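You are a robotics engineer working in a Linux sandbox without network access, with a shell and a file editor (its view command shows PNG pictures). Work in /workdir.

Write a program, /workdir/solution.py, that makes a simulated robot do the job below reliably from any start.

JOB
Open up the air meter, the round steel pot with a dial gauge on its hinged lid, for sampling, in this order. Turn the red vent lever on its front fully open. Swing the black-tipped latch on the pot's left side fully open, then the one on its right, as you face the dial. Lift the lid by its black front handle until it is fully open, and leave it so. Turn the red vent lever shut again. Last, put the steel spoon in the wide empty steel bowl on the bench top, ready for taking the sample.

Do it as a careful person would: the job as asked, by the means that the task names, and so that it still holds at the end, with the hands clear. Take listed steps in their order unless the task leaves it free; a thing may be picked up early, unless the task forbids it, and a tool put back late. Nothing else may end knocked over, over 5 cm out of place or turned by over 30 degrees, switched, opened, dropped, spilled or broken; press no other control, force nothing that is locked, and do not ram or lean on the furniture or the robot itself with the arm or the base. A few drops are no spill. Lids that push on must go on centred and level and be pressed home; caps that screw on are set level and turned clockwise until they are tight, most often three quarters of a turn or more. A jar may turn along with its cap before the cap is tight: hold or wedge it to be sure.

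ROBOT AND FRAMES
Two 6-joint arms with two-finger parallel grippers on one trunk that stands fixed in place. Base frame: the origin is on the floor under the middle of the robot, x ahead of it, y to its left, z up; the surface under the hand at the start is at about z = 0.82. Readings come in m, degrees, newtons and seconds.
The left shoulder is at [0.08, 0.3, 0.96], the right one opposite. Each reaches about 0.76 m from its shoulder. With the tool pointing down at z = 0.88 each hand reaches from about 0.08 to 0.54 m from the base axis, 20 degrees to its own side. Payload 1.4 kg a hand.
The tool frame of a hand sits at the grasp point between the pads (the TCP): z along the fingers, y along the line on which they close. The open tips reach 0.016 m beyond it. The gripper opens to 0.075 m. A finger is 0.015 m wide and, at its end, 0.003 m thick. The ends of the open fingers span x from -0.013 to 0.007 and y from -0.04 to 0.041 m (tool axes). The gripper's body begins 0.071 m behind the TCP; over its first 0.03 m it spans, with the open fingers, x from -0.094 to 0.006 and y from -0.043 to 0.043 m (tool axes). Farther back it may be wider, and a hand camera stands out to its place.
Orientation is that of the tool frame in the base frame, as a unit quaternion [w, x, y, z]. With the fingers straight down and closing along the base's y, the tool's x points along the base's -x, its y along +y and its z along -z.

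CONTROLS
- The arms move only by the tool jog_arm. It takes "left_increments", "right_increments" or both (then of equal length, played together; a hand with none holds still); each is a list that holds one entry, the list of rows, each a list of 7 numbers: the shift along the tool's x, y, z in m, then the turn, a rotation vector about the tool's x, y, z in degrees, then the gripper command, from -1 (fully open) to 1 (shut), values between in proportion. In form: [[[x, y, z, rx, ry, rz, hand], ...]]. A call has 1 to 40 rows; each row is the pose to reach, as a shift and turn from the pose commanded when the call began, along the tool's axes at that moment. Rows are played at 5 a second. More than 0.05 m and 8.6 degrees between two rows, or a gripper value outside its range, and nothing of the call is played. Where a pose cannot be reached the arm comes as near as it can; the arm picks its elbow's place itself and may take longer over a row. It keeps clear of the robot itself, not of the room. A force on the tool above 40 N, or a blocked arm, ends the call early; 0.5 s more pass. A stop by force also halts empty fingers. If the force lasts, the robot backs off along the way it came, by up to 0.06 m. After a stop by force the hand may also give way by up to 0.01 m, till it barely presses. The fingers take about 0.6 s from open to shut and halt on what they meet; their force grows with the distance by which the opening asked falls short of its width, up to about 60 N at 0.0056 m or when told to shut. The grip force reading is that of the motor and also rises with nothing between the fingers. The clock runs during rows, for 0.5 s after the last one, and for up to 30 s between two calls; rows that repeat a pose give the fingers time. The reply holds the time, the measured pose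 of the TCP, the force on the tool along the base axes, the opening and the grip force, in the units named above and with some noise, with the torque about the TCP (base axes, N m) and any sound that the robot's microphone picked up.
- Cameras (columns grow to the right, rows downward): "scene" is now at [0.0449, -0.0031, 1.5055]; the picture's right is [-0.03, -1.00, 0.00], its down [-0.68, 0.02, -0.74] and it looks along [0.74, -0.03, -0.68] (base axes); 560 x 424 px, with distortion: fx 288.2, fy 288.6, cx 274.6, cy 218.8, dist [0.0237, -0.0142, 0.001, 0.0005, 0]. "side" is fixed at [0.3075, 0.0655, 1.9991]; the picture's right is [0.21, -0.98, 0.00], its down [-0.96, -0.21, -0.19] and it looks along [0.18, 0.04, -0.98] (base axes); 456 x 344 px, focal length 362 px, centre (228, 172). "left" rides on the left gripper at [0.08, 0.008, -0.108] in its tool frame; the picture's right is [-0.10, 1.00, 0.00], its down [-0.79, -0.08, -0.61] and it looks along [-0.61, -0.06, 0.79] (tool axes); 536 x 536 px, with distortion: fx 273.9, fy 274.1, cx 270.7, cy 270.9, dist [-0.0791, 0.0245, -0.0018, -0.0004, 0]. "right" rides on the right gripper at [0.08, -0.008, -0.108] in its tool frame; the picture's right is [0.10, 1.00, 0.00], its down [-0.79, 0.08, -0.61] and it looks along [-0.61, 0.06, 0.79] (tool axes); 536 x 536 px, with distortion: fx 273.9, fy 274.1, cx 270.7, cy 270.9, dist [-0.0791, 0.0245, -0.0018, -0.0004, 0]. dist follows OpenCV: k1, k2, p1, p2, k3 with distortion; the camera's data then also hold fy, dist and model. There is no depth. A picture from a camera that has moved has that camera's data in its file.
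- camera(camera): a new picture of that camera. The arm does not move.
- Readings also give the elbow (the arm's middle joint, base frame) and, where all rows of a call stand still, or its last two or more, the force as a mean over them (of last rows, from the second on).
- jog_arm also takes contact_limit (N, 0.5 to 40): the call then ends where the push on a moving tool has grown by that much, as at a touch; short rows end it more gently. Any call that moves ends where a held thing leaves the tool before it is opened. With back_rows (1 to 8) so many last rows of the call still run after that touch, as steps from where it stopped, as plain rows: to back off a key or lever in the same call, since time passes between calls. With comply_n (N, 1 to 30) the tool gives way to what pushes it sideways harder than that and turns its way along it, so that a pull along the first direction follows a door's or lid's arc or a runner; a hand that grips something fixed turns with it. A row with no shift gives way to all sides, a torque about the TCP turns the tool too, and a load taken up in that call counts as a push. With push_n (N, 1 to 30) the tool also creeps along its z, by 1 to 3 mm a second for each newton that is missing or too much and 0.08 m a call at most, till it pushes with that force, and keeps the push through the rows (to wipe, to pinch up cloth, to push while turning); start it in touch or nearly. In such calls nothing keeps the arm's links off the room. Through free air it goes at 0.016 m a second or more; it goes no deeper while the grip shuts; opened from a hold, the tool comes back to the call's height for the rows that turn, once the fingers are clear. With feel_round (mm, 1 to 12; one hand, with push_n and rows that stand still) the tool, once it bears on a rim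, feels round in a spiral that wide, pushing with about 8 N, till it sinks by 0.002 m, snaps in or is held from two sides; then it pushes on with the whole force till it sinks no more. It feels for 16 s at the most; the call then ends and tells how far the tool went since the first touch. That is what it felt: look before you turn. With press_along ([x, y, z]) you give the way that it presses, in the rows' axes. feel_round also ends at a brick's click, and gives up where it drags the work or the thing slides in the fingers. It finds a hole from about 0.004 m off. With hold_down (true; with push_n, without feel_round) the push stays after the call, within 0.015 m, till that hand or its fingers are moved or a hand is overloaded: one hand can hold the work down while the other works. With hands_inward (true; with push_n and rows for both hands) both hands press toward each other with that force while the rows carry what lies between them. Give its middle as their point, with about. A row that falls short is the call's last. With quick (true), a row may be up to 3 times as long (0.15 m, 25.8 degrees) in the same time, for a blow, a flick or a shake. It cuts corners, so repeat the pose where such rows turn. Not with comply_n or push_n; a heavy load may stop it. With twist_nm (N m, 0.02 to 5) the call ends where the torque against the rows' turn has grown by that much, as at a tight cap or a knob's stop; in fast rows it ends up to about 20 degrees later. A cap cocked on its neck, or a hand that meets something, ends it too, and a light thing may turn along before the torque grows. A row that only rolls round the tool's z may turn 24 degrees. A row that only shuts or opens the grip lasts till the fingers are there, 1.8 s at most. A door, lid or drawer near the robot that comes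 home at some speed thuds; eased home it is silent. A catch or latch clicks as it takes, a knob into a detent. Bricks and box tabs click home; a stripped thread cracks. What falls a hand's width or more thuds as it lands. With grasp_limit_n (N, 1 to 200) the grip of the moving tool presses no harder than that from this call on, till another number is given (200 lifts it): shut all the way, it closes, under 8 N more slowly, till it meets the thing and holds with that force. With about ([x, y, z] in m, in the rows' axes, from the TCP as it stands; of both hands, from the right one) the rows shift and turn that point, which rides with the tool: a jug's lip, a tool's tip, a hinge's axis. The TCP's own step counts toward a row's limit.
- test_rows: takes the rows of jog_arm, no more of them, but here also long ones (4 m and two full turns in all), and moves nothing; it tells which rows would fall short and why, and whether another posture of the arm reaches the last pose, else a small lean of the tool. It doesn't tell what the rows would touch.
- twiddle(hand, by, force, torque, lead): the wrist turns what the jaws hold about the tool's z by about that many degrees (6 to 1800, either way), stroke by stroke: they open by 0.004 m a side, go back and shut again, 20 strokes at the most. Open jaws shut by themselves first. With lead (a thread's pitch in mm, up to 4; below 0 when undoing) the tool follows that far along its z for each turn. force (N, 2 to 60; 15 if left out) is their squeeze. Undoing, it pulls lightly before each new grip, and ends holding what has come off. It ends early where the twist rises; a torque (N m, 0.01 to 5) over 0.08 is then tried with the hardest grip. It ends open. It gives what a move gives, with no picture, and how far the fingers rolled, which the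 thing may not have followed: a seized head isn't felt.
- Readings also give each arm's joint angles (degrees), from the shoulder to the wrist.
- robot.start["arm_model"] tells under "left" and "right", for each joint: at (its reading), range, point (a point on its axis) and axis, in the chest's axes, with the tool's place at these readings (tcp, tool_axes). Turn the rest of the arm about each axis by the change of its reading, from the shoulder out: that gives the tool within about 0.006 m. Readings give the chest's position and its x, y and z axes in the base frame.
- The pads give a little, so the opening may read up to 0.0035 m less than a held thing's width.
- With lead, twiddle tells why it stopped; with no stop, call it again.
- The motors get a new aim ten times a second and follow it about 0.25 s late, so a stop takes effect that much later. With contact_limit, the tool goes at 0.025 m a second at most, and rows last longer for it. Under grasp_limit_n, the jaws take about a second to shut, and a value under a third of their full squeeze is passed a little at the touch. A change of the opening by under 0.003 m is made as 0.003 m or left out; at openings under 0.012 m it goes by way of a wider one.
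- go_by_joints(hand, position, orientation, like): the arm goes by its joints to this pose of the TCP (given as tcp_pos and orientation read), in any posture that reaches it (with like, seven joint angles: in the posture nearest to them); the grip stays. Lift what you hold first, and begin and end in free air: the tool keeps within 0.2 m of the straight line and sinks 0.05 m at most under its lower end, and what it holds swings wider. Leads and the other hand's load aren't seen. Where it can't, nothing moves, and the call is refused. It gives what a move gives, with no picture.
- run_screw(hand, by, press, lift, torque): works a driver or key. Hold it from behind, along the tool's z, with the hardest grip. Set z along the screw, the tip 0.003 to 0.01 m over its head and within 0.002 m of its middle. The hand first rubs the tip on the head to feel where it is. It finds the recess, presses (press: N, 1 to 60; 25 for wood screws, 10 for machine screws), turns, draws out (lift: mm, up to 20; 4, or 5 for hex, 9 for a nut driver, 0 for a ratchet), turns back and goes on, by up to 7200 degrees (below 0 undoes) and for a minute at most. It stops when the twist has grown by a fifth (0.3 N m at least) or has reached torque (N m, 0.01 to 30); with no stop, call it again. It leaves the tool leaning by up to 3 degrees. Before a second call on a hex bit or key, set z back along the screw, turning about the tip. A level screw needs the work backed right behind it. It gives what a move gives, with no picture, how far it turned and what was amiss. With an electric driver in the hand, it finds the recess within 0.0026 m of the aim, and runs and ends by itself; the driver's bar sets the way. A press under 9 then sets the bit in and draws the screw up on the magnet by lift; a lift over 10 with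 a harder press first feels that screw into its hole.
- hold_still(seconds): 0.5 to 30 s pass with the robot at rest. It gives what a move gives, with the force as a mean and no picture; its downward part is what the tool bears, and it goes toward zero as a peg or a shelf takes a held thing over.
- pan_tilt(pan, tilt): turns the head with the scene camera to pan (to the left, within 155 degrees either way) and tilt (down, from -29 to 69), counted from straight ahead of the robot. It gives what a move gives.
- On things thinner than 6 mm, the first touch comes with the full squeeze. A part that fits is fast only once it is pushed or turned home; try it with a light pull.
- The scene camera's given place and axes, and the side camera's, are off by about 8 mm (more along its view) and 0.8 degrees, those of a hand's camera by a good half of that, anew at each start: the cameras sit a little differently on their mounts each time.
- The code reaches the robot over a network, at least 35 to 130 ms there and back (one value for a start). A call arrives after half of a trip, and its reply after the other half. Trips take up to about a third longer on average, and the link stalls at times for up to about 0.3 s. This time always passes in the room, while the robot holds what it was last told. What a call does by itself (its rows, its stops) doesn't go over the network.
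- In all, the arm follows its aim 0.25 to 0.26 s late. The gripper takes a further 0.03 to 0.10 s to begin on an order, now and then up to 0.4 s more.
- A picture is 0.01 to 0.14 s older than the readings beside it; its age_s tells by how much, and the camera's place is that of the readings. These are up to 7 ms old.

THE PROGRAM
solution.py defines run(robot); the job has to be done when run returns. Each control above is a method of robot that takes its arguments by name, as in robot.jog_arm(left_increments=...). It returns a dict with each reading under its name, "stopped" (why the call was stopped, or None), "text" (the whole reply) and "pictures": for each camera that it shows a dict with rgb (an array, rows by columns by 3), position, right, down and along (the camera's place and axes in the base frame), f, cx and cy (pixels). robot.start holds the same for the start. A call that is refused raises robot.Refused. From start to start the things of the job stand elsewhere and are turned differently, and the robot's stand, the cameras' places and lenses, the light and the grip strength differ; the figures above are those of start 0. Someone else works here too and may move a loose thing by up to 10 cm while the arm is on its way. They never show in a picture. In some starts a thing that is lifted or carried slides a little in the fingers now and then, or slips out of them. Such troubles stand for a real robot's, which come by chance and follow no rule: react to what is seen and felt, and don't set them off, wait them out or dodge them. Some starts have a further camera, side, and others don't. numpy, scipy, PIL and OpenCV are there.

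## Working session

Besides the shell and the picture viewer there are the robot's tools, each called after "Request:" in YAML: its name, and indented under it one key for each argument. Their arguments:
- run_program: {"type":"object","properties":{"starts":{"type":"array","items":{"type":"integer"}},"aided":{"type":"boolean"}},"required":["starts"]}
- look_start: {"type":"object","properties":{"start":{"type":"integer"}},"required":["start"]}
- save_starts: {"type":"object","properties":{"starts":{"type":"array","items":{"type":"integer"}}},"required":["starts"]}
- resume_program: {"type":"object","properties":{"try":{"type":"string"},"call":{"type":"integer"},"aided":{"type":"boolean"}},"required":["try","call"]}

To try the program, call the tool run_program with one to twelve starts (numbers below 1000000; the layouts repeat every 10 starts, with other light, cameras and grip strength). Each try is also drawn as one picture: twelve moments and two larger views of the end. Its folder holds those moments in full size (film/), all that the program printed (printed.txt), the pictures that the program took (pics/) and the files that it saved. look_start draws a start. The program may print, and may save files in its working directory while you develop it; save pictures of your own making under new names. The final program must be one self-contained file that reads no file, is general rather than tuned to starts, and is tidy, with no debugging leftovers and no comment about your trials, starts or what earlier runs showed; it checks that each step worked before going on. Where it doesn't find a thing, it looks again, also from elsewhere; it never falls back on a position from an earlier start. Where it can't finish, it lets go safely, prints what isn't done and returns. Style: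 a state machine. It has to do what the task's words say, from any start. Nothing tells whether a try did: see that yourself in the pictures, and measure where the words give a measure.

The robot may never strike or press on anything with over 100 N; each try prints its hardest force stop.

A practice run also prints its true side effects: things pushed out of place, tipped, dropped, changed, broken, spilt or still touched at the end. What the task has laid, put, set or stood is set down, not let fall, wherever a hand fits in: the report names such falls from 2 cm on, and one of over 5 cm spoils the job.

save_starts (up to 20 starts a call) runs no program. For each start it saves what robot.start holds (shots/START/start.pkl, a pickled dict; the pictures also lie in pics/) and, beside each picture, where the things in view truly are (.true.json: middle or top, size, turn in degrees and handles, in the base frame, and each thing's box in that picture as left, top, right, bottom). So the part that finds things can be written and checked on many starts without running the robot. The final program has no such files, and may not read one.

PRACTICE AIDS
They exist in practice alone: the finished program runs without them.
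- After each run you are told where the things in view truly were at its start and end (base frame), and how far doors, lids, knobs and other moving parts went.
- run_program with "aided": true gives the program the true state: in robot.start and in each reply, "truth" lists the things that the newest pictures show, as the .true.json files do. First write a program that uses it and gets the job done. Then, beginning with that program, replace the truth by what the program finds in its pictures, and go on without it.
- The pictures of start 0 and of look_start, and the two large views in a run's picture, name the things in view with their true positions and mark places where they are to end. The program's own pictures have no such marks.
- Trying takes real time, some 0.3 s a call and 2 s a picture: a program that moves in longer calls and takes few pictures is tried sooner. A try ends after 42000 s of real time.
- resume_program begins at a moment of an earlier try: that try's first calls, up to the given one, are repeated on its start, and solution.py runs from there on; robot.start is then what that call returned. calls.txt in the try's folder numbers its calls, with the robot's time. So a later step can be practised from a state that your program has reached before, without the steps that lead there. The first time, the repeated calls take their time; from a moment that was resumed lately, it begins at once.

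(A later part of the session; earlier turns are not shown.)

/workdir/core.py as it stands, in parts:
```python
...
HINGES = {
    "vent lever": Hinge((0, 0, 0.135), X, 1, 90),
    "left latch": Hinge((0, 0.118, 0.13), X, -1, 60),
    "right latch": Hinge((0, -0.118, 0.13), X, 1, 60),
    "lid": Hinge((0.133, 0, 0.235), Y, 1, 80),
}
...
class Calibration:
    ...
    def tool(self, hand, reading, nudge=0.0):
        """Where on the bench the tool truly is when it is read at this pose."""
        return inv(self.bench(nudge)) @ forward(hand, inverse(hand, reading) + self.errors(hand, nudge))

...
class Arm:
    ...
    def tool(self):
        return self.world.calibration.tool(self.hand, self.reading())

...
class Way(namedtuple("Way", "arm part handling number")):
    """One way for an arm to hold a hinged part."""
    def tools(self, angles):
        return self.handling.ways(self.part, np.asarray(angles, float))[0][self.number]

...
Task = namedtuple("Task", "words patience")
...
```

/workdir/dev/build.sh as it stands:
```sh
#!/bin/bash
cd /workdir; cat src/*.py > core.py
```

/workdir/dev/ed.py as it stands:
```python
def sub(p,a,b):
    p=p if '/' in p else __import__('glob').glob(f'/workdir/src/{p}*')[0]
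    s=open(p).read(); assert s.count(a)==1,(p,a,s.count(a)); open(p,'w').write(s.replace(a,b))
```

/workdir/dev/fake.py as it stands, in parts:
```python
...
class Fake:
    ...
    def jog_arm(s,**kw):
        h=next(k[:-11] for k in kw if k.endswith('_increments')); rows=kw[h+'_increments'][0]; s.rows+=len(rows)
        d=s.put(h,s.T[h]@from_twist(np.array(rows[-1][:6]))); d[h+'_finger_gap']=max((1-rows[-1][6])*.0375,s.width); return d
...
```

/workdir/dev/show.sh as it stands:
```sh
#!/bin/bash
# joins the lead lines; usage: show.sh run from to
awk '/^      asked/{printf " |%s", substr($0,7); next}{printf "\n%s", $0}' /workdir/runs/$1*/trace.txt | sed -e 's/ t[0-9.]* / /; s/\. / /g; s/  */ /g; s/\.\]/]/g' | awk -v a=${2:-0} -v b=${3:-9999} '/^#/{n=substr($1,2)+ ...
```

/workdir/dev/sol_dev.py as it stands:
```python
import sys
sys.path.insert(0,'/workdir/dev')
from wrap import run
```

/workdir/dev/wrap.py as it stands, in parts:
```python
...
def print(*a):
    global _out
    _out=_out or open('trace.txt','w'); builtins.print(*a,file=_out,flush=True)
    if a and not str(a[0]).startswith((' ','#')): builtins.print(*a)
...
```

```bash
cd /workdir && ls runs/013_start23 runs/015_start23; grep -n -i -E 'stop|force' runs/013_start23/calls.txt | head; sed -n '122,132p' runs/013_start23/calls.txt | cut -c1-250; cat runs/015_start23/printed.txt | cut -c1-400 | head -20; dev/show.sh 012_start3 | grep -A3 -B4 STOP | cut -c1-250; grep 'choose_way lid' runs/01[24]*/trace.txt
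```

```text
runs/013_start23:
calls.txt
film
film.png
pics
printed.txt
solution.py

runs/015_start23:
calls.txt
film
film.png
printed.txt
solution.py
122 193.8 s jog_arm
123 195.0 s jog_arm
124 196.2 s jog_arm
125 197.4 s jog_arm
126 198.6 s jog_arm
127 199.8 s jog_arm
128 201.6 s jog_arm
129 202.9 s jog_arm
130 204.2 s jog_arm
131 205.0 s jog_arm
132 207.0 s jog_arm
stopped in row 3 (left hand): the force on the tool passed its limit at 74 N (the readings are from after the stop); the commanded pose is now the measured one [[0.5794, 0.7147, 1.3519], [2.3, 1.9, 0.6], 0.0106, 26.7, [-41.9, 50.7, 0.0, 28.9, -20.3, 92.1, 87.6]] [(80.0, [0.613, 0.752, 1.194], None, None)]
None [[0.5791, 0.7151, 1.3516], [-10.4, -10.0, -6.2], 0.0106, 26.4, [-41.9, 50.5, 0.0, 29.3, -20.3, 92.1, 87.6]] [(80.0, [0.613, 0.752, 1.194], None, None)]
#125 lead l p[26 -6 508] e[-11 -10 12] r[1 -2 -1] F[-11 -1 -2] gap11.5/28 T 90.0 60.0 60.0 68.8 |asked 69.8 felt 69.8 pull 9.4 off [ 0 -3 -1 0 -1 1]
#126 lead l p[49 -6 516] e[-17 -10 24] r[1 -4 -1] F[-11 -1 -3] gap11.5/28 T 90.0 60.0 60.0 73.5 |asked 74.8 felt 74.5 pull 9.1 off [ 0 -3 0 0 -1 0]
#127 lead l p[73 -6 523] e[-21 -10 36] r[1 -5 -1] F[-10 -1 -0] gap11.2/27 T 90.0 60.0 60.0 78.3 |asked 79.5 felt 79.2 pull 9.0 off [ 0 -4 1 1 -1 1]
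#128 lead l p[84 -6 525] e[-25 -10 41] r[1 -7 -2] F[-23 0 -8] gap11.2/27 T 90.0 60.0 60.0 80.0 |asked 81.8 felt 81.5 pull 8.8 off [ 0 -4 0 1 -1 1]
#129 lead l p[85 -8 528] e[-30 -11 47] r[1 -8 -2] F[-11 0 -5] gap10.9/27 T 90.0 60.0 60.0 80.0 STOP stopped in row 3 (left hand): the force on the tool passed its limit at 52 N (the readings are from after the stop); the commanded pose is now the mea
#130 relax l p[85 -8 528] e[-0 0 0] r[0 -0 0] F[-9 1 -4] gap10.9/26 T 90.0 60.0 60.0 80.0 
#131 open_to l p[79 -10 536] e[-6 -2 8] r[0 -2 -1] F[-1 -1 -1] gap33.6/0 T 90.0 60.0 60.0 80.0 
#132 glide l p[45 -6 498] e[2 1 -2] r[-0 0 -0] F[12 -2 4] gap33.6/0 T 90.0 60.0 60.0 80.0 
runs/012_start0/trace.txt:   choose_way lid left 96 [-22. -22. 151. -29.  12. -94.] [-11.  29.  54.  -7.   0. -87.] (0.1s)
runs/012_start3/trace.txt:   choose_way lid left 108 [ 39.  -7. 153. -55.   7. -90.] [ 42.  44.  44. -28.   3. -88.] (0.0s)
runs/012_start4/trace.txt:   choose_way lid left 110 [ 37.  -8. 153. -55.   7. -90.] [ 41.  42.  43. -20.   3. -88.] (0.1s)
runs/012_start6/trace.txt:   choose_way lid left 136 [-19. -33. 155. -22.  19. -93.] [ -8.  23.  51.  10.   8. -89.] (0.1s)
runs/014_start23/trace.txt:   choose_way lid left 108 [ 38.  -7. 153. -55.   7. -90.] [ 42.  44.  44. -28.   3. -88.] (0.0s)
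runs/014_start28/trace.txt:   choose_way lid left 108 [-47.   1. 144. -55.  48. -90.] [-25.  41.  48. -32.  22. -77.] (0.0s)
runs/014_start29/trace.txt:   choose_way lid left 98 [-21. -25. 153. -27.  13. -94.] [ -8.  27.  51.   2.   1. -88.] (0.1s)
```

```bash
cd /workdir && PYTHONPATH=dev python - <<'E'
from ed import sub
sub('h_','''# opening: of the fingers as they come; widths: at which they may halt; stride: degrees in one move;
# give: how many degrees the hand may seem to go on after the part has come to its stop.
Handling = namedtuple("Handling", "ways opening widths squeeze stride give")
LEVER = Handling(lever_ways, 0.04, (0.008, 0.021), 60, 18, 7)
SHUT_LATCH = Handling(shut_latch_ways, 0.05, (0.015, 0.032), 60, 10, 7)
LOOSE_LATCH = Handling(loose_latch_ways, 0.066, (0.022, 0.054), 30, 12, 7)
LID = Handling(lid_ways, 0.034, (0.006, 0.017), 30, 5, 3.5)
''','''# opening: of the fingers as they come; widths: at which they may halt; stride and creep: degrees in one move,
# on the way and at the goal; give: how many degrees the hand may seem to go on with the part at its stop.
Handling = namedtuple("Handling", "ways opening widths squeeze stride creep give")
LEVER = Handling(lever_ways, 0.04, (0.008, 0.021), 60, 18, 8, 7)
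SHUT_LATCH = Handling(shut_latch_ways, 0.05, (0.015, 0.032), 60, 10, 3.5, 7)
LOOSE_LATCH = Handling(loose_latch_ways, 0.066, (0.022, 0.054), 30, 12, 4, 7)
LID = Handling(lid_ways, 0.034, (0.006, 0.017), 30, 5, 0.6, 2.5)
''')
sub('h_','''        travel, stride = HINGES[self.part].travel, self.handling.stride
''','''        travel, stride, creep = HINGES[self.part].travel, self.handling.stride, self.handling.creep
''')
sub('h_','''scale = np.arange(-10, travel + 10, 0.25)''','''scale = np.arange(-10, travel + 10, creep / 10)''')
sub('h_','''max(sense * (goal - felt), 0) + 0.35 * stride)''','''max(sense * (goal - felt), 0) + creep)''')
sub('h_','''sense * (felt - before) < 0.08 * stride''','''sense * (felt - before) < 0.15 * creep''')
E
dev/build.sh; python - <<'E'
import core,time,numpy as np
w=core.Way(None,'lid',core.LID,96)
t=time.time(); w.tools(np.arange(-10,90,0.06)); print(time.time()-t)
t=time.time(); w.tools(np.arange(-10,90,0.25)); print(time.time()-t)
E
cat runs/016_start28/solution.py; cat runs/016_start28/printed.txt | cut -c1-300; sed -n '160,182p' runs/013_start28/calls.txt | tr '\n' ';'; cat runs/013_start28/printed.txt
```

```text
0.15548038482666016
0.014126062393188477
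def run(robot):
    d=robot.start; h='left' if d['left_finger_gap']<0.05 else 'right'
    def tell(d): print(d['stopped'],[d[f'{h}_{k}'] for k in('tcp_pos','wrist_force','finger_gap','grip_force','joint angles')],[(t.get('now'),t['centre'],t.get('yaw'),t.get('tilt')) for t in d.get('truth',[]) if t['name'].endswith('lid' if h=='left' else 'spoon')])
    tell(d)
    if h=='left': tell(robot.hold_still(seconds=1)); return
    robot.camera(camera=h)
    for k in range(3):
        tell(robot.jog_arm(right_increments=[[[0,0,-0.012*(i+1),0,0,0,1] for i in range(3)]])); robot.camera(camera=h)
None [[0.4784, -0.1992, 0.8373], [-1.4, 1.0, 5.9], 0.0059, 29.3, [21.5, 40.1, 0.0, 84.7, 47.6, 99.9, -46.0]] [(None, [0.48, -0.19, 0.829], -117.0, 13)]
None [[0.4652, -0.2022, 0.845], [1.0, -1.1, -2.9], 0.0059, 29.1, [21.8, 39.4, 0.0, 84.0, 52.1, 99.9, -45.4]] [(None, [0.467, -0.195, 0.835], -117.0, 11)]
stopped in row 3 (right hand): the held thing left the tool; the commanded pose is now the measured one [[0.4626, -0.1973, 0.8815], [0.8, 0.3, -0.4], 0.0, 41.4, [22.4, 36.8, 0.0, 79.8, 58.9, 99.8, -44.6]] [(None, [0.473, -0.192, 0.829], -117.0, 0)]
None [[0.4568, -0.1945, 0.9105], [5.5, 1.4, -1.1], 0.0, 41.8, [23.1, 35.5, 0.0, 75.2, 65.8, 99.8, -44.0]] [(None, [0.473, -0.192, 0.829], -117.0, 0)]
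160 246.3 s camera;161 253.2 s jog_arm;162 254.3 s pan_tilt;163 254.4 s camera;164 261.9 s jog_arm;165 261.9 s camera;166 264.4 s jog_arm;167 267.4 s jog_arm;168 267.5 s camera;169 272.3 s jog_arm;170 272.4 s camera;171 276.7 s jog_arm;172 277.9 s jog_arm;173 278.7 s jog_arm;174 280.9 s jog_arm;175 283.6 s jog_arm;176 286.0 s jog_arm;177 286.7 s jog_arm;178 287.9 s jog_arm;179 289.6 s jog_arm;180 290.4 s go_by_joints;181 294.1 s jog_arm;182 295.4 s pan_tilt;Setback in lay_spoon: the right hand was stopped: stopped in row 7 (right hand): the held thing left the tool; the commanded pose is now the measured one
Setback in lay_spoon: the right arm was stopped on its way: stopped in row 4 (right hand): the held thing left the tool; the commanded pose is now the measured one
Setback in lay_spoon: the right hand was stopped: stopped in row 9 (right hand): the held thing left the tool; the commanded pose is now the measured one
The air meter is open, its vent is shut and the spoon is in the bowl.
```

```bash
cd /workdir && PYTHONPATH=dev python - <<'E'
from ed import sub
sub('h_','''        asked, felt, pull = start, start, 0.0
''','''        arc = (self.tools(scale) @ hold)[:, :3, 3]
        asked, felt, pull = start, start, 0.0
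''')
sub('h_','''norm((self.tools(scale) @ hold - self.arm.tool())[:, :3, 3], axis=1)''','''norm(arc - self.arm.tool()[:3, 3], axis=1)''')
E
dev/build.sh
cat > solution.py <<'E'
def run(robot):
    d=robot.start; h='right'
    def tell(d): print(d['time'],(d['stopped'] or '')[30:60],[d[f'{h}_{k}'] for k in('tcp_pos','finger_gap','grip_force')],[(t['centre'],t.get('yaw'),t.get('tilt')) for t in d.get('truth',[]) if t['name'].endswith('spoon')])
    tell(d)
    for k in range(6):
        tell(robot.jog_arm(right_increments=[[[0,0,-0.005*(i+1),0,0,0,1] for i in range(4)]]))
        d=robot.hold_still(seconds=3); tell(d)
        if d['right_finger_gap']<0.001: break
E
```

```text
(no output)
```

Request:
resume_program:
  try: "013_start28"
  call: 175
  aided: true

```text
start 28: the program ran to its end; ended at 313 s after 12 calls; force stops 0; side effects: sampling spoon is still touched; picture: runs/017_start28/film.png
truly, at the start (base frame, m): air content meter petcock middle [0.437, 0.05, 0.983], turned to 0.0 degrees (shut 0.0, open 90.0); air content meter left clamp middle [0.58, 0.184, 1.016], turned to 0.0 degrees (shut 0.0, open 60.0); air content meter right clamp middle [0.58, -0.084, 1.016], turned to 0.0 degrees (shut 0.0, open 60.0); air content meter lid middle [0.577, 0.048, 1.082], turned to -0.0 degrees (shut 0.0, open 80.0); sampling spoon middle [0.484, -0.192, 0.829], turned -117.0 degrees; weighing bowl middle [0.487, -0.395, 0.86], turned -90.0 degrees; rag middle [0.614, 0.31, 0.826], its own corners [[0.607, 0.36, 0.821], [0.527, 0.297, 0.821], [0.576, 0.235, 0.821], [0.706, 0.276, 0.821]], 68% lying open; air content meter main valve button middle [0.54, 0.115, 1.095], slid to -0.0 (shut 0.0, open 0.004); porous stone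 middle [0.544, 0.107, 0.655], turned -23.0 degrees; island south first drawer middle [0.537, 0.05, 0.673], slid to 0.0 (shut 0.0, open 0.26); porous stone middle [0.497, 0.03, 0.655], turned -131.0 degrees; island south second drawer middle [0.537, -0.5, 0.673], slid to 0.0 (shut 0.0, open 0.26); air content meter gauge needle middle [0.522, 0.055, 1.16], turned to -0.0 degrees (shut 0.0, open 270.0)
truly, at the end (base frame, m): air content meter petcock middle [0.437, 0.05, 0.983], turned to -0.0 degrees (shut 0.0, open 90.0); air content meter left clamp middle [0.58, 0.233, 0.969], turned to 60.0 degrees (shut 0.0, open 60.0); air content meter right clamp middle [0.58, -0.133, 0.969], turned to 60.0 degrees (shut 0.0, open 60.0); air content meter lid middle [0.716, 0.048, 1.194], turned to 80.0 degrees (shut 0.0, open 80.0); sampling spoon middle [0.458, -0.184, 0.919], turned -118.0 degrees; weighing bowl middle [0.487, -0.395, 0.86], turned -90.0 degrees; island south first drawer middle [0.537, 0.05, 0.673], slid to 0.0 (shut 0.0, open 0.26); island south second drawer middle [0.537, -0.5, 0.673], slid to 0.0 (shut 0.0, open 0.26); rag middle [0.614, 0.31, 0.826], its own corners [[0.607, 0.36, 0.821], [0.527, 0.297, 0.821], [0.576, 0.235, 0.821], [0.706, 0.276, 0.821]], 68% lying open
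truly, parts that move: air content meter petcock turns from 0 (shut) to 90 (open) degrees: 0 at the start, 0 to 0 on the way, -0 at the end; air content meter left clamp turns from 0 (shut) to 60 (open) degrees: 0 at the start, 0 to 60 on the way, 60 at the end; air content meter right clamp turns from 0 (shut) to 60 (open) degrees: 0 at the start, 0 to 60 on the way, 60 at the end; air content meter lid turns from 0 (shut) to 80 (open) degrees: -0 at the start, -0 to 80 on the way, 80 at the end; air content meter main valve button slides from 0 (shut) to 4 (open) mm: -0 at the start, -0 to -0 on the way, -0 at the end; island south first drawer slides from 0 (shut) to 260 (open) mm: 0 at the start, 0 to 0 on the way, 0 at the end; island south second drawer slides from 0 (shut) to 260 (open) mm: 0 at the start, 0 to 0 on the way, 0 at the end; air content meter gauge needle turns from 0 (shut) to 270 (open) degrees: -0 at the start, -0 to -0 on the way, -0 at the end
283.6  [[0.4784, -0.1992, 0.8373], 0.0059, 29.3] [([0.48, -0.19, 0.829], -117.0, 13)]
285.0  [[0.4763, -0.1995, 0.838], 0.0059, 28.9] [([0.479, -0.191, 0.829], -117.0, 13)]
288.6  [[0.4763, -0.1996, 0.838], 0.0059, 28.9] [([0.479, -0.191, 0.829], -117.0, 13)]
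289.9  [[0.4661, -0.2011, 0.85], 0.0059, 28.8] [([0.468, -0.195, 0.84], -118.0, 11)]
293.5  [[0.4661, -0.2011, 0.8498], 0.0059, 28.5] [([0.468, -0.195, 0.84], -118.0, 11)]
294.9  [[0.4635, -0.2003, 0.8699], 0.0059, 28.7] [([0.466, -0.194, 0.86], -118.0, 11)]
298.5  [[0.4635, -0.2003, 0.8698], 0.0059, 28.7] [([0.466, -0.194, 0.86], -118.0, 11)]
299.9  [[0.461, -0.1966, 0.8905], 0.0059, 28.8] [([0.463, -0.19, 0.88], -118.0, 11)]
303.4  [[0.461, -0.1966, 0.8905], 0.0059, 28.7] [([0.463, -0.19, 0.88], -118.0, 11)]
304.8  [[0.4581, -0.1942, 0.909], 0.0059, 28.4] [([0.46, -0.187, 0.899], -118.0, 11)]
308.4  [[0.4582, -0.1942, 0.9092], 0.0059, 28.9] [([0.461, -0.187, 0.899], -118.0, 11)]
309.8  [[0.4564, -0.1917, 0.9291], 0.0059, 28.9] [([0.459, -0.185, 0.919], -118.0, 11)]
313.4  [[0.4562, -0.1916, 0.9292], 0.0059, 28.1] [([0.458, -0.184, 0.919], -118.0, 11)]
```

```bash
cd /workdir && PYTHONPATH=dev python - <<'E'
from ed import sub
sub('i_','SPOON_WIDTHS = (0.002, 0.015)','SPOON_WIDTHS = (0.001, 0.015)')
sub('j_','Task("put the spoon in the bowl", 44)','Task("put the spoon in the bowl", 60)')
E
dev/build.sh; cp dev/sol_dev.py solution.py
```

```text
(no output)
```

Request:
run_program:
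  starts: [30,31,32,33,34,35,36,37,38,39]

```text
start 30: the program ran to its end; ended at 357 s after 213 calls; force stops 0; side effects: none; picture: runs/018_start30/film.png
truly, at the start (base frame, m): air content meter petcock middle [0.437, 0.15, 0.983], turned to 0.0 degrees (shut 0.0, open 90.0); air content meter left clamp middle [0.58, 0.284, 1.016], turned to 0.0 degrees (shut 0.0, open 60.0); air content meter right clamp middle [0.58, 0.016, 1.016], turned to 0.0 degrees (shut 0.0, open 60.0); air content meter lid middle [0.577, 0.148, 1.082], turned to -0.0 degrees (shut 0.0, open 80.0); sampling spoon middle [0.528, -0.1, 0.829], turned -44.0 degrees; weighing bowl middle [0.546, -0.292, 0.86], turned 170.0 degrees; island south second drawer middle [0.537, -0.4, 0.673], slid to 0.0 (shut 0.0, open 0.26); air content meter main valve button middle [0.54, 0.215, 1.095], slid to -0.0 (shut 0.0, open 0.004); rag middle [0.614, 0.41, 0.826], its own corners [[0.607, 0.46, 0.821], [0.527, 0.397, 0.821], [0.576, 0.335, 0.821], [0.706, 0.376, 0.821]], 68% lying open; porous stone middle [0.497, 0.13, 0.655], turned -131.0 degrees; island south first drawer middle [0.537, 0.15, 0.673], slid to 0.0 (shut 0.0, open 0.26); air content meter gauge needle middle [0.522, 0.155, 1.16], turned to -0.0 degrees (shut 0.0, open 270.0)
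truly, at the end (base frame, m): air content meter petcock middle [0.437, 0.15, 0.983], turned to -0.0 degrees (shut 0.0, open 90.0); air content meter left clamp middle [0.58, 0.333, 0.969], turned to 60.0 degrees (shut 0.0, open 60.0); air content meter right clamp middle [0.58, -0.033, 0.969], turned to 60.0 degrees (shut 0.0, open 60.0); air content meter lid middle [0.716, 0.148, 1.194], turned to 80.0 degrees (shut 0.0, open 80.0); sampling spoon middle [0.555, -0.269, 0.874], turned -102.0 degrees; weighing bowl middle [0.546, -0.292, 0.86], turned 170.0 degrees; rag middle [0.614, 0.41, 0.826], its own corners [[0.607, 0.46, 0.821], [0.527, 0.397, 0.821], [0.576, 0.335, 0.821], [0.706, 0.376, 0.821]], 68% lying open; drop-hammer tester hammer middle [0.581, -0.5, 1.305], slid to 0.299 (shut -0.045, open 0.3); island south second drawer middle [0.537, -0.4, 0.673], slid to 0.0 (shut 0.0, open 0.26)
truly, parts that move: air content meter petcock turns from 0 (shut) to 90 (open) degrees: 0 at the start, 0 to 90 on the way, -0 at the end; air content meter left clamp turns from 0 (shut) to 60 (open) degrees: 0 at the start, 0 to 60 on the way, 60 at the end; air content meter right clamp turns from 0 (shut) to 60 (open) degrees: 0 at the start, 0 to 60 on the way, 60 at the end; air content meter lid turns from 0 (shut) to 80 (open) degrees: -0 at the start, -0 to 80 on the way, 80 at the end; island south second drawer slides from 0 (shut) to 260 (open) mm: 0 at the start, 0 to 0 on the way, 0 at the end; air content meter main valve button slides from 0 (shut) to 4 (open) mm: -0 at the start, -0 to -0 on the way, -0 at the end; island south first drawer slides from 0 (shut) to 260 (open) mm: 0 at the start, 0 to 0 on the way, 0 at the end; air content meter gauge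 needle turns from 0 (shut) to 270 (open) degrees: -0 at the start, -0 to -0 on the way, -0 at the end
Setback in lay_spoon: the right hand was stopped: stopped in row 7 (right hand): the held thing left the tool; the commanded pose is now the measured one
The air meter is open, its vent is shut and the spoon is in the bowl.

start 31: the program ran to its end; ended at 345 s after 198 calls; force stops 0; side effects: none; picture: runs/018_start31/film.png
truly, at the start (base frame, m): air content meter petcock middle [0.437, 0.15, 0.983], turned to 0.0 degrees (shut 0.0, open 90.0); air content meter left clamp middle [0.58, 0.284, 1.016], turned to 0.0 degrees (shut 0.0, open 60.0); air content meter right clamp middle [0.58, 0.016, 1.016], turned to 0.0 degrees (shut 0.0, open 60.0); air content meter lid middle [0.577, 0.148, 1.082], turned to -0.0 degrees (shut 0.0, open 80.0); sampling spoon middle [0.539, -0.089, 0.829], turned 109.0 degrees; weighing bowl middle [0.487, -0.295, 0.86], turned -90.0 degrees; air content meter main valve button middle [0.54, 0.215, 1.095], slid to -0.0 (shut 0.0, open 0.004); island south second drawer middle [0.537, -0.4, 0.673], slid to 0.0 (shut 0.0, open 0.26); rag middle [0.614, 0.41, 0.826], its own corners [[0.607, 0.46, 0.821], [0.527, 0.397, 0.821], [0.576, 0.335, 0.821], [0.706, 0.376, 0.821]], 68% lying open; porous stone middle [0.497, 0.13, 0.655], turned -131.0 degrees; porous stone middle [0.544, 0.207, 0.655], turned -23.0 degrees; island south first drawer middle [0.537, 0.15, 0.673], slid to 0.0 (shut 0.0, open 0.26); air content meter gauge needle middle [0.522, 0.155, 1.16], turned to -0.0 degrees (shut 0.0, open 270.0)
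truly, at the end (base frame, m): air content meter petcock middle [0.437, 0.15, 0.983], turned to -0.0 degrees (shut 0.0, open 90.0); air content meter left clamp middle [0.58, 0.333, 0.969], turned to 60.0 degrees (shut 0.0, open 60.0); air content meter right clamp middle [0.58, -0.033, 0.969], turned to 60.0 degrees (shut 0.0, open 60.0); air content meter lid middle [0.716, 0.148, 1.194], turned to 80.0 degrees (shut 0.0, open 80.0); sampling spoon middle [0.501, -0.316, 0.874], turned 149.0 degrees; weighing bowl middle [0.487, -0.295, 0.86], turned -90.0 degrees; rag middle [0.614, 0.41, 0.826], its own corners [[0.607, 0.46, 0.821], [0.527, 0.397, 0.821], [0.576, 0.335, 0.821], [0.706, 0.376, 0.821]], 68% lying open; drop-hammer tester hammer middle [0.581, -0.5, 1.305], slid to 0.299 (shut -0.045, open 0.3); island south second drawer middle [0.537, -0.4, 0.673], slid to 0.0 (shut 0.0, open 0.26)
truly, parts that move: air content meter petcock turns from 0 (shut) to 90 (open) degrees: 0 at the start, 0 to 90 on the way, -0 at the end; air content meter left clamp turns from 0 (shut) to 60 (open) degrees: 0 at the start, 0 to 60 on the way, 60 at the end; air content meter right clamp turns from 0 (shut) to 60 (open) degrees: 0 at the start, 0 to 60 on the way, 60 at the end; air content meter lid turns from 0 (shut) to 80 (open) degrees: -0 at the start, -0 to 80 on the way, 80 at the end; air content meter main valve button slides from 0 (shut) to 4 (open) mm: -0 at the start, -0 to -0 on the way, -0 at the end; island south second drawer slides from 0 (shut) to 260 (open) mm: 0 at the start, 0 to 0 on the way, 0 at the end; island south first drawer slides from 0 (shut) to 260 (open) mm: 0 at the start, 0 to 0 on the way, 0 at the end; air content meter gauge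 needle turns from 0 (shut) to 270 (open) degrees: -0 at the start, -0 to -0 on the way, -0 at the end
Setback in take_spoon: no arm can take the spoon to the bowl
The air meter is open, its vent is shut and the spoon is in the bowl.

start 32: the program ran to its end; ended at 308 s after 192 calls; force stops 0; side effects: none; picture: runs/018_start32/film.png
truly, at the start (base frame, m): air content meter petcock middle [0.437, 0.05, 0.983], turned to 0.0 degrees (shut 0.0, open 90.0); air content meter left clamp middle [0.58, 0.184, 1.016], turned to 0.0 degrees (shut 0.0, open 60.0); air content meter right clamp middle [0.58, -0.084, 1.016], turned to 0.0 degrees (shut 0.0, open 60.0); air content meter lid middle [0.577, 0.048, 1.082], turned to -0.0 degrees (shut 0.0, open 80.0); sampling spoon middle [0.522, -0.15, 0.829], turned 10.0 degrees; weighing bowl middle [0.578, -0.337, 0.86], turned 61.0 degrees; rag middle [0.614, 0.31, 0.826], its own corners [[0.607, 0.36, 0.821], [0.527, 0.297, 0.821], [0.576, 0.235, 0.821], [0.706, 0.276, 0.821]], 68% lying open; air content meter main valve button middle [0.54, 0.115, 1.095], slid to -0.0 (shut 0.0, open 0.004); island south second drawer middle [0.537, -0.5, 0.673], slid to 0.0 (shut 0.0, open 0.26); island south first drawer middle [0.537, 0.05, 0.673], slid to 0.0 (shut 0.0, open 0.26); air content meter gauge needle middle [0.522, 0.055, 1.16], turned to -0.0 degrees (shut 0.0, open 270.0)
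truly, at the end (base frame, m): air content meter petcock middle [0.437, 0.05, 0.983], turned to -0.0 degrees (shut 0.0, open 90.0); air content meter left clamp middle [0.58, 0.233, 0.969], turned to 60.0 degrees (shut 0.0, open 60.0); air content meter right clamp middle [0.58, -0.133, 0.969], turned to 60.0 degrees (shut 0.0, open 60.0); air content meter lid middle [0.716, 0.048, 1.194], turned to 80.0 degrees (shut 0.0, open 80.0); sampling spoon middle [0.573, -0.367, 0.875], turned 76.0 degrees; weighing bowl middle [0.578, -0.337, 0.86], turned 61.0 degrees; rag middle [0.614, 0.31, 0.826], its own corners [[0.607, 0.36, 0.821], [0.527, 0.297, 0.821], [0.576, 0.235, 0.821], [0.706, 0.276, 0.821]], 68% lying open; island south second drawer middle [0.537, -0.5, 0.673], slid to 0.0 (shut 0.0, open 0.26)
truly, parts that move: air content meter petcock turns from 0 (shut) to 90 (open) degrees: 0 at the start, 0 to 90 on the way, -0 at the end; air content meter left clamp turns from 0 (shut) to 60 (open) degrees: 0 at the start, 0 to 60 on the way, 60 at the end; air content meter right clamp turns from 0 (shut) to 60 (open) degrees: 0 at the start, 0 to 60 on the way, 60 at the end; air content meter lid turns from 0 (shut) to 80 (open) degrees: -0 at the start, -0 to 80 on the way, 80 at the end; air content meter main valve button slides from 0 (shut) to 4 (open) mm: -0 at the start, -0 to -0 on the way, -0 at the end; island south second drawer slides from 0 (shut) to 260 (open) mm: 0 at the start, 0 to 0 on the way, 0 at the end; island south first drawer slides from 0 (shut) to 260 (open) mm: 0 at the start, 0 to 0 on the way, 0 at the end; air content meter gauge needle turns from 0 (shut) to 270 (open) degrees: -0 at the start, -0 to -0 on the way, -0 at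 the end
The air meter is open, its vent is shut and the spoon is in the bowl.

start 33: the program ran to its end; ended at 478 s after 241 calls; force stops 1, the hardest at 50 N; side effects: none; picture: runs/018_start33/film.png
truly, at the start (base frame, m): air content meter petcock middle [0.415, 0.557, 0.983], turned to 0.0 degrees (shut 0.0, open 90.0); air content meter left clamp middle [0.422, 0.752, 1.016], turned to 0.0 degrees (shut 0.0, open 60.0); air content meter right clamp middle [0.611, 0.563, 1.016], turned to 0.0 degrees (shut 0.0, open 60.0); air content meter lid middle [0.515, 0.654, 1.082], turned to -0.0 degrees (shut 0.0, open 80.0); sampling spoon middle [0.614, 0.497, 0.829], turned -139.0 degrees; weighing bowl middle [0.765, 0.277, 0.86], turned -45.0 degrees; rag middle [0.356, 0.865, 0.826], its own corners [[0.316, 0.896, 0.821], [0.304, 0.795, 0.821], [0.383, 0.785, 0.821], [0.445, 0.907, 0.821]], 68% lying open; air content meter main valve button middle [0.442, 0.675, 1.095], slid to -0.0 (shut 0.0, open 0.004); island south first drawer middle [0.486, 0.627, 0.673], slid to 0.0 (shut 0.0, open 0.26)
truly, at the end (base frame, m): air content meter petcock middle [0.415, 0.557, 0.983], turned to -0.0 degrees (shut 0.0, open 90.0); air content meter left clamp middle [0.387, 0.787, 0.969], turned to 60.0 degrees (shut 0.0, open 60.0); air content meter right clamp middle [0.646, 0.528, 0.969], turned to 60.0 degrees (shut 0.0, open 60.0); air content meter lid middle [0.613, 0.752, 1.194], turned to 80.0 degrees (shut 0.0, open 80.0); sampling spoon middle [0.792, 0.271, 0.874], turned 165.0 degrees; weighing bowl middle [0.764, 0.277, 0.86], turned -45.0 degrees
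truly, parts that move: air content meter petcock turns from 0 (shut) to 90 (open) degrees: 0 at the start, 0 to 90 on the way, -0 at the end; air content meter left clamp turns from 0 (shut) to 60 (open) degrees: 0 at the start, 0 to 60 on the way, 60 at the end; air content meter right clamp turns from 0 (shut) to 60 (open) degrees: 0 at the start, 0 to 60 on the way, 60 at the end; air content meter lid turns from 0 (shut) to 80 (open) degrees: -0 at the start, -0 to 80 on the way, 80 at the end; air content meter main valve button slides from 0 (shut) to 4 (open) mm: -0 at the start, -0 to -0 on the way, -0 at the end; island south first drawer slides from 0 (shut) to 260 (open) mm: 0 at the start, 0 to 0 on the way, 0 at the end; air content meter pump lever turns from -28 (shut) to 0 (open) degrees: -28 at the start, -28 to -28 on the way, -28 at the end; air content meter gauge needle turns from 0 (shut) to 270 (open) degrees: -0 at the start, -0 to -0 on the way, -0 at the end
Setback in lay_spoon: the left hand was stopped: stopped in row 11 (left hand): the held thing left the tool; the commanded pose is now the measured one
Setback in take_spoon: no arm can take the spoon to the bowl
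The air meter is open, its vent is shut and the spoon is in the bowl.

start 34: the program ran to its end; ended at 323 s after 185 calls; force stops 0; side effects: none; picture: runs/018_start34/film.png
truly, at the start (base frame, m): air content meter petcock middle [0.415, 0.557, 0.983], turned to 0.0 degrees (shut 0.0, open 90.0); air content meter left clamp middle [0.422, 0.752, 1.016], turned to 0.0 degrees (shut 0.0, open 60.0); air content meter right clamp middle [0.611, 0.563, 1.016], turned to 0.0 degrees (shut 0.0, open 60.0); air content meter lid middle [0.515, 0.654, 1.082], turned to -0.0 degrees (shut 0.0, open 80.0); sampling spoon middle [0.643, 0.419, 0.829], turned -128.0 degrees; weighing bowl middle [0.801, 0.31, 0.86], turned -137.0 degrees; rag middle [0.356, 0.865, 0.826], its own corners [[0.316, 0.896, 0.821], [0.304, 0.795, 0.821], [0.383, 0.785, 0.821], [0.445, 0.907, 0.821]], 68% lying open; air content meter main valve button middle [0.442, 0.675, 1.095], slid to -0.0 (shut 0.0, open 0.004); island south first drawer middle [0.486, 0.627, 0.673], slid to 0.0 (shut 0.0, open 0.26)
truly, at the end (base frame, m): air content meter petcock middle [0.415, 0.557, 0.983], turned to -0.0 degrees (shut 0.0, open 90.0); air content meter left clamp middle [0.387, 0.787, 0.969], turned to 60.0 degrees (shut 0.0, open 60.0); air content meter right clamp middle [0.646, 0.528, 0.969], turned to 60.0 degrees (shut 0.0, open 60.0); air content meter lid middle [0.613, 0.752, 1.194], turned to 80.0 degrees (shut 0.0, open 80.0); sampling spoon middle [0.819, 0.323, 0.872], turned -179.0 degrees; weighing bowl middle [0.799, 0.311, 0.86], turned -138.0 degrees
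truly, parts that move: air content meter petcock turns from 0 (shut) to 90 (open) degrees: 0 at the start, 0 to 90 on the way, -0 at the end; air content meter left clamp turns from 0 (shut) to 60 (open) degrees: 0 at the start, 0 to 60 on the way, 60 at the end; air content meter right clamp turns from 0 (shut) to 60 (open) degrees: 0 at the start, 0 to 60 on the way, 60 at the end; air content meter lid turns from 0 (shut) to 80 (open) degrees: -0 at the start, -0 to 80 on the way, 80 at the end; air content meter main valve button slides from 0 (shut) to 4 (open) mm: -0 at the start, -0 to -0 on the way, -0 at the end; island south first drawer slides from 0 (shut) to 260 (open) mm: 0 at the start, 0 to 0 on the way, 0 at the end; air content meter pump lever turns from -28 (shut) to 0 (open) degrees: -28 at the start, -28 to -28 on the way, -28 at the end; air content meter gauge needle turns from 0 (shut) to 270 (open) degrees: -0 at the start, -0 to -0 on the way, 0 at the end
The air meter is open, its vent is shut and the spoon is in the bowl.

start 35: the program ran to its end; ended at 315 s after 195 calls; force stops 0; side effects: none; picture: runs/018_start35/film.png
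truly, at the start (base frame, m): air content meter petcock middle [0.437, 0.05, 0.983], turned to 0.0 degrees (shut 0.0, open 90.0); air content meter left clamp middle [0.58, 0.184, 1.016], turned to 0.0 degrees (shut 0.0, open 60.0); air content meter right clamp middle [0.58, -0.084, 1.016], turned to 0.0 degrees (shut 0.0, open 60.0); air content meter lid middle [0.577, 0.048, 1.082], turned to -0.0 degrees (shut 0.0, open 80.0); sampling spoon middle [0.453, -0.171, 0.829], turned 129.0 degrees; weighing bowl middle [0.502, -0.398, 0.86], turned -84.0 degrees; rag middle [0.614, 0.31, 0.826], its own corners [[0.607, 0.36, 0.821], [0.527, 0.297, 0.821], [0.576, 0.235, 0.821], [0.706, 0.276, 0.821]], 68% lying open; air content meter main valve button middle [0.54, 0.115, 1.095], slid to -0.0 (shut 0.0, open 0.004); island south first drawer middle [0.537, 0.05, 0.673], slid to 0.0 (shut 0.0, open 0.26); porous stone middle [0.497, 0.03, 0.655], turned -131.0 degrees; island south second drawer middle [0.537, -0.5, 0.673], slid to 0.0 (shut 0.0, open 0.26); air content meter gauge needle middle [0.522, 0.055, 1.16], turned to -0.0 degrees (shut 0.0, open 270.0)
truly, at the end (base frame, m): air content meter petcock middle [0.437, 0.05, 0.983], turned to -0.0 degrees (shut 0.0, open 90.0); air content meter left clamp middle [0.58, 0.233, 0.969], turned to 60.0 degrees (shut 0.0, open 60.0); air content meter right clamp middle [0.58, -0.133, 0.969], turned to 60.0 degrees (shut 0.0, open 60.0); air content meter lid middle [0.716, 0.048, 1.194], turned to 80.0 degrees (shut 0.0, open 80.0); sampling spoon middle [0.53, -0.404, 0.874], turned 164.0 degrees; weighing bowl middle [0.502, -0.398, 0.86], turned -84.0 degrees; rag middle [0.614, 0.31, 0.826], its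 own corners [[0.607, 0.36, 0.821], [0.527, 0.297, 0.821], [0.576, 0.235, 0.821], [0.706, 0.276, 0.821]], 68% lying open; island south second drawer middle [0.537, -0.5, 0.673], slid to 0.0 (shut 0.0, open 0.26)
truly, parts that move: air content meter petcock turns from 0 (shut) to 90 (open) degrees: 0 at the start, 0 to 90 on the way, -0 at the end; air content meter left clamp turns from 0 (shut) to 60 (open) degrees: 0 at the start, 0 to 60 on the way, 60 at the end; air content meter right clamp turns from 0 (shut) to 60 (open) degrees: 0 at the start, 0 to 60 on the way, 60 at the end; air content meter lid turns from 0 (shut) to 80 (open) degrees: -0 at the start, -0 to 80 on the way, 80 at the end; air content meter main valve button slides from 0 (shut) to 4 (open) mm: -0 at the start, -0 to -0 on the way, -0 at the end; island south first drawer slides from 0 (shut) to 260 (open) mm: 0 at the start, 0 to 0 on the way, 0 at the end; island south second drawer slides from 0 (shut) to 260 (open) mm: 0 at the start, 0 to 0 on the way, 0 at the end; air content meter gauge needle turns from 0 (shut) to 270 (open) degrees: -0 at the start, -0 to -0 on the way, -0 at the end
The air meter is open, its vent is shut and the spoon is in the bowl.

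start 36: the program ran to its end; ended at 300 s after 191 calls; force stops 0; side effects: none; picture: runs/018_start36/film.png
truly, at the start (base frame, m): air content meter petcock middle [0.437, 0.2, 0.983], turned to 0.0 degrees (shut 0.0, open 90.0); air content meter left clamp middle [0.58, 0.334, 1.016], turned to 0.0 degrees (shut 0.0, open 60.0); air content meter right clamp middle [0.58, 0.066, 1.016], turned to 0.0 degrees (shut 0.0, open 60.0); air content meter lid middle [0.577, 0.198, 1.082], turned to -0.0 degrees (shut 0.0, open 80.0); sampling spoon middle [0.459, 0.004, 0.829], turned -104.0 degrees; weighing bowl middle [0.51, -0.223, 0.86], turned 101.0 degrees; air content meter main valve button middle [0.54, 0.265, 1.095], slid to -0.0 (shut 0.0, open 0.004); island south second drawer middle [0.537, -0.35, 0.673], slid to 0.0 (shut 0.0, open 0.26); porous stone middle [0.497, 0.18, 0.655], turned -131.0 degrees; island south first drawer middle [0.537, 0.2, 0.673], slid to 0.0 (shut 0.0, open 0.26); rag middle [0.614, 0.46, 0.826], its own corners [[0.607, 0.51, 0.821], [0.527, 0.447, 0.821], [0.576, 0.385, 0.821], [0.706, 0.426, 0.821]], 68% lying open; air content meter pump lever middle [0.499, 0.14, 1.249], turned to -28.0 degrees (shut -28.0, open 0.0)
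truly, at the end (base frame, m): air content meter petcock middle [0.437, 0.2, 0.983], turned to -0.0 degrees (shut 0.0, open 90.0); air content meter left clamp middle [0.58, 0.383, 0.969], turned to 60.0 degrees (shut 0.0, open 60.0); air content meter right clamp middle [0.58, 0.017, 0.969], turned to 60.0 degrees (shut 0.0, open 60.0); air content meter lid middle [0.716, 0.198, 1.194], turned to 80.0 degrees (shut 0.0, open 80.0); sampling spoon middle [0.533, -0.215, 0.873], turned -163.0 degrees; weighing bowl middle [0.51, -0.223, 0.86], turned 101.0 degrees; drop-hammer tester hammer middle [0.581, -0.45, 1.305], slid to 0.299 (shut -0.045, open 0.3); rag middle [0.614, 0.46, 0.826], its own corners [[0.607, 0.51, 0.821], [0.527, 0.447, 0.821], [0.576, 0.385, 0.821], [0.706, 0.426, 0.821]], 68% lying open; island south second drawer middle [0.537, -0.35, 0.673], slid to 0.0 (shut 0.0, open 0.26)
truly, parts that move: air content meter petcock turns from 0 (shut) to 90 (open) degrees: 0 at the start, 0 to 90 on the way, -0 at the end; air content meter left clamp turns from 0 (shut) to 60 (open) degrees: 0 at the start, 0 to 60 on the way, 60 at the end; air content meter right clamp turns from 0 (shut) to 60 (open) degrees: 0 at the start, 0 to 60 on the way, 60 at the end; air content meter lid turns from 0 (shut) to 80 (open) degrees: -0 at the start, -0 to 80 on the way, 80 at the end; air content meter main valve button slides from 0 (shut) to 4 (open) mm: -0 at the start, -0 to -0 on the way, -0 at the end; island south second drawer slides from 0 (shut) to 260 (open) mm: 0 at the start, 0 to 0 on the way, 0 at the end; island south first drawer slides from 0 (shut) to 260 (open) mm: 0 at the start, 0 to 0 on the way, 0 at the end; air content meter pump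 lever turns from -28 (shut) to 0 (open) degrees: -28 at the start, -28 to -28 on the way, -28 at the end
The air meter is open, its vent is shut and the spoon is in the bowl.

start 37: the program ran to its end; ended at 291 s after 191 calls; force stops 0; side effects: none; picture: runs/018_start37/film.png
truly, at the start (base frame, m): air content meter petcock middle [0.437, 0.15, 0.983], turned to 0.0 degrees (shut 0.0, open 90.0); air content meter left clamp middle [0.58, 0.284, 1.016], turned to 0.0 degrees (shut 0.0, open 60.0); air content meter right clamp middle [0.58, 0.016, 1.016], turned to 0.0 degrees (shut 0.0, open 60.0); air content meter lid middle [0.577, 0.148, 1.082], turned to -0.0 degrees (shut 0.0, open 80.0); sampling spoon middle [0.508, -0.091, 0.829], turned -37.0 degrees; weighing bowl middle [0.487, -0.295, 0.86], turned -90.0 degrees; air content meter main valve button middle [0.54, 0.215, 1.095], slid to -0.0 (shut 0.0, open 0.004); island south second drawer middle [0.537, -0.4, 0.673], slid to 0.0 (shut 0.0, open 0.26); rag middle [0.614, 0.41, 0.826], its own corners [[0.607, 0.46, 0.821], [0.527, 0.397, 0.821], [0.576, 0.335, 0.821], [0.706, 0.376, 0.821]], 68% lying open; porous stone middle [0.497, 0.13, 0.655], turned -131.0 degrees; porous stone middle [0.544, 0.207, 0.655], turned -23.0 degrees; island south first drawer middle [0.537, 0.15, 0.673], slid to 0.0 (shut 0.0, open 0.26); air content meter gauge needle middle [0.522, 0.155, 1.16], turned to -0.0 degrees (shut 0.0, open 270.0)
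truly, at the end (base frame, m): air content meter petcock middle [0.437, 0.15, 0.983], turned to -0.0 degrees (shut 0.0, open 90.0); air content meter left clamp middle [0.58, 0.333, 0.969], turned to 60.0 degrees (shut 0.0, open 60.0); air content meter right clamp middle [0.58, -0.033, 0.969], turned to 60.0 degrees (shut 0.0, open 60.0); air content meter lid middle [0.716, 0.148, 1.194], turned to 80.0 degrees (shut 0.0, open 80.0); sampling spoon middle [0.487, -0.267, 0.873], turned -90.0 degrees; weighing bowl middle [0.487, -0.295, 0.86], turned -90.0 degrees; rag middle [0.614, 0.41, 0.826], its own corners [[0.607, 0.46, 0.821], [0.527, 0.397, 0.821], [0.576, 0.335, 0.821], [0.706, 0.376, 0.821]], 68% lying open; drop-hammer tester hammer middle [0.581, -0.5, 1.305], slid to 0.299 (shut -0.045, open 0.3); island south second drawer middle [0.537, -0.4, 0.673], slid to 0.0 (shut 0.0, open 0.26)
truly, parts that move: air content meter petcock turns from 0 (shut) to 90 (open) degrees: 0 at the start, 0 to 90 on the way, -0 at the end; air content meter left clamp turns from 0 (shut) to 60 (open) degrees: 0 at the start, 0 to 60 on the way, 60 at the end; air content meter right clamp turns from 0 (shut) to 60 (open) degrees: 0 at the start, 0 to 60 on the way, 60 at the end; air content meter lid turns from 0 (shut) to 80 (open) degrees: -0 at the start, -0 to 80 on the way, 80 at the end; air content meter main valve button slides from 0 (shut) to 4 (open) mm: -0 at the start, -0 to -0 on the way, -0 at the end; island south second drawer slides from 0 (shut) to 260 (open) mm: 0 at the start, 0 to 0 on the way, 0 at the end; island south first drawer slides from 0 (shut) to 260 (open) mm: 0 at the start, 0 to 0 on the way, 0 at the end; air content meter gauge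 needle turns from 0 (shut) to 270 (open) degrees: -0 at the start, -0 to -0 on the way, -0 at the end
The air meter is open, its vent is shut and the spoon is in the bowl.

start 38: the program ran to its end; ended at 298 s after 189 calls; force stops 0; side effects: none; picture: runs/018_start38/film.png
truly, at the start (base frame, m): air content meter petcock middle [0.437, 0.05, 0.983], turned to 0.0 degrees (shut 0.0, open 90.0); air content meter left clamp middle [0.58, 0.184, 1.016], turned to 0.0 degrees (shut 0.0, open 60.0); air content meter right clamp middle [0.58, -0.084, 1.016], turned to 0.0 degrees (shut 0.0, open 60.0); air content meter lid middle [0.577, 0.048, 1.082], turned to -0.0 degrees (shut 0.0, open 80.0); sampling spoon middle [0.484, -0.192, 0.829], turned -117.0 degrees; weighing bowl middle [0.487, -0.395, 0.86], turned -90.0 degrees; rag middle [0.614, 0.31, 0.826], its own corners [[0.607, 0.36, 0.821], [0.527, 0.297, 0.821], [0.576, 0.235, 0.821], [0.706, 0.276, 0.821]], 68% lying open; air content meter main valve button middle [0.54, 0.115, 1.095], slid to -0.0 (shut 0.0, open 0.004); porous stone middle [0.544, 0.107, 0.655], turned -23.0 degrees; island south first drawer middle [0.537, 0.05, 0.673], slid to 0.0 (shut 0.0, open 0.26); porous stone middle [0.497, 0.03, 0.655], turned -131.0 degrees; island south second drawer middle [0.537, -0.5, 0.673], slid to 0.0 (shut 0.0, open 0.26); air content meter gauge needle middle [0.522, 0.055, 1.16], turned to -0.0 degrees (shut 0.0, open 270.0)
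truly, at the end (base frame, m): air content meter petcock middle [0.437, 0.05, 0.983], turned to -0.0 degrees (shut 0.0, open 90.0); air content meter left clamp middle [0.58, 0.233, 0.969], turned to 60.0 degrees (shut 0.0, open 60.0); air content meter right clamp middle [0.58, -0.133, 0.969], turned to 60.0 degrees (shut 0.0, open 60.0); air content meter lid middle [0.716, 0.048, 1.194], turned to 80.0 degrees (shut 0.0, open 80.0); sampling spoon middle [0.511, -0.391, 0.873], turned -165.0 degrees; weighing bowl middle [0.487, -0.395, 0.86], turned -90.0 degrees; rag middle [0.614, 0.31, 0.826], its own corners [[0.607, 0.36, 0.821], [0.527, 0.297, 0.821], [0.576, 0.235, 0.821], [0.706, 0.276, 0.821]], 68% lying open
truly, parts that move: air content meter petcock turns from 0 (shut) to 90 (open) degrees: 0 at the start, 0 to 90 on the way, -0 at the end; air content meter left clamp turns from 0 (shut) to 60 (open) degrees: 0 at the start, 0 to 60 on the way, 60 at the end; air content meter right clamp turns from 0 (shut) to 60 (open) degrees: 0 at the start, 0 to 60 on the way, 60 at the end; air content meter lid turns from 0 (shut) to 80 (open) degrees: -0 at the start, -0 to 80 on the way, 80 at the end; air content meter main valve button slides from 0 (shut) to 4 (open) mm: -0 at the start, -0 to -0 on the way, -0 at the end; island south first drawer slides from 0 (shut) to 260 (open) mm: 0 at the start, 0 to 0 on the way, 0 at the end; island south second drawer slides from 0 (shut) to 260 (open) mm: 0 at the start, 0 to 0 on the way, 0 at the end; air content meter gauge needle turns from 0 (shut) to 270 (open) degrees: -0 at the start, -0 to -0 on the way, -0 at the end
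The air meter is open, its vent is shut and the spoon is in the bowl.

start 39: the program ran to its end; ended at 357 s after 215 calls; force stops 0; side effects: none; picture: runs/018_start39/film.png
truly, at the start (base frame, m): air content meter petcock middle [0.437, 0.15, 0.983], turned to 0.0 degrees (shut 0.0, open 90.0); air content meter left clamp middle [0.58, 0.284, 1.016], turned to 0.0 degrees (shut 0.0, open 60.0); air content meter right clamp middle [0.58, 0.016, 1.016], turned to 0.0 degrees (shut 0.0, open 60.0); air content meter lid middle [0.577, 0.148, 1.082], turned to -0.0 degrees (shut 0.0, open 80.0); sampling spoon middle [0.455, -0.093, 0.829], turned 83.0 degrees; weighing bowl middle [0.487, -0.295, 0.86], turned -90.0 degrees; air content meter main valve button middle [0.54, 0.215, 1.095], slid to -0.0 (shut 0.0, open 0.004); island south second drawer middle [0.537, -0.4, 0.673], slid to 0.0 (shut 0.0, open 0.26); rag middle [0.614, 0.41, 0.826], its own corners [[0.607, 0.46, 0.821], [0.527, 0.397, 0.821], [0.576, 0.335, 0.821], [0.706, 0.376, 0.821]], 68% lying open; porous stone middle [0.497, 0.13, 0.655], turned -131.0 degrees; porous stone middle [0.544, 0.207, 0.655], turned -23.0 degrees; island south first drawer middle [0.537, 0.15, 0.673], slid to 0.0 (shut 0.0, open 0.26); air content meter gauge needle middle [0.522, 0.155, 1.16], turned to -0.0 degrees (shut 0.0, open 270.0)
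truly, at the end (base frame, m): air content meter petcock middle [0.437, 0.15, 0.983], turned to -0.0 degrees (shut 0.0, open 90.0); air content meter left clamp middle [0.58, 0.333, 0.969], turned to 60.0 degrees (shut 0.0, open 60.0); air content meter right clamp middle [0.58, -0.033, 0.969], turned to 60.0 degrees (shut 0.0, open 60.0); air content meter lid middle [0.716, 0.148, 1.194], turned to 80.0 degrees (shut 0.0, open 80.0); sampling spoon middle [0.49, -0.322, 0.874], turned 106.0 degrees; weighing bowl middle [0.487, -0.295, 0.86], turned -90.0 degrees; rag middle [0.614, 0.41, 0.826], its own corners [[0.607, 0.46, 0.821], [0.527, 0.397, 0.821], [0.576, 0.335, 0.821], [0.706, 0.376, 0.821]], 68% lying open; drop-hammer tester hammer middle [0.581, -0.5, 1.305], slid to 0.299 (shut -0.045, open 0.3); island south second drawer middle [0.537, -0.4, 0.673], slid to 0.0 (shut 0.0, open 0.26)
truly, parts that move: air content meter petcock turns from 0 (shut) to 90 (open) degrees: 0 at the start, 0 to 90 on the way, -0 at the end; air content meter left clamp turns from 0 (shut) to 60 (open) degrees: 0 at the start, 0 to 60 on the way, 60 at the end; air content meter right clamp turns from 0 (shut) to 60 (open) degrees: 0 at the start, 0 to 60 on the way, 60 at the end; air content meter lid turns from 0 (shut) to 80 (open) degrees: -0 at the start, -0 to 80 on the way, 80 at the end; air content meter main valve button slides from 0 (shut) to 4 (open) mm: -0 at the start, -0 to -0 on the way, -0 at the end; island south second drawer slides from 0 (shut) to 260 (open) mm: 0 at the start, 0 to 0 on the way, 0 at the end; island south first drawer slides from 0 (shut) to 260 (open) mm: 0 at the start, 0 to 0 on the way, 0 at the end; air content meter gauge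 needle turns from 0 (shut) to 270 (open) degrees: -0 at the start, -0 to -0 on the way, 0 at the end
Setback in lay_spoon: the right hand was stopped: stopped in row 7 (right hand): the held thing left the tool; the commanded pose is now the measured one
The air meter is open, its vent is shut and the spoon is in the bowl.
```

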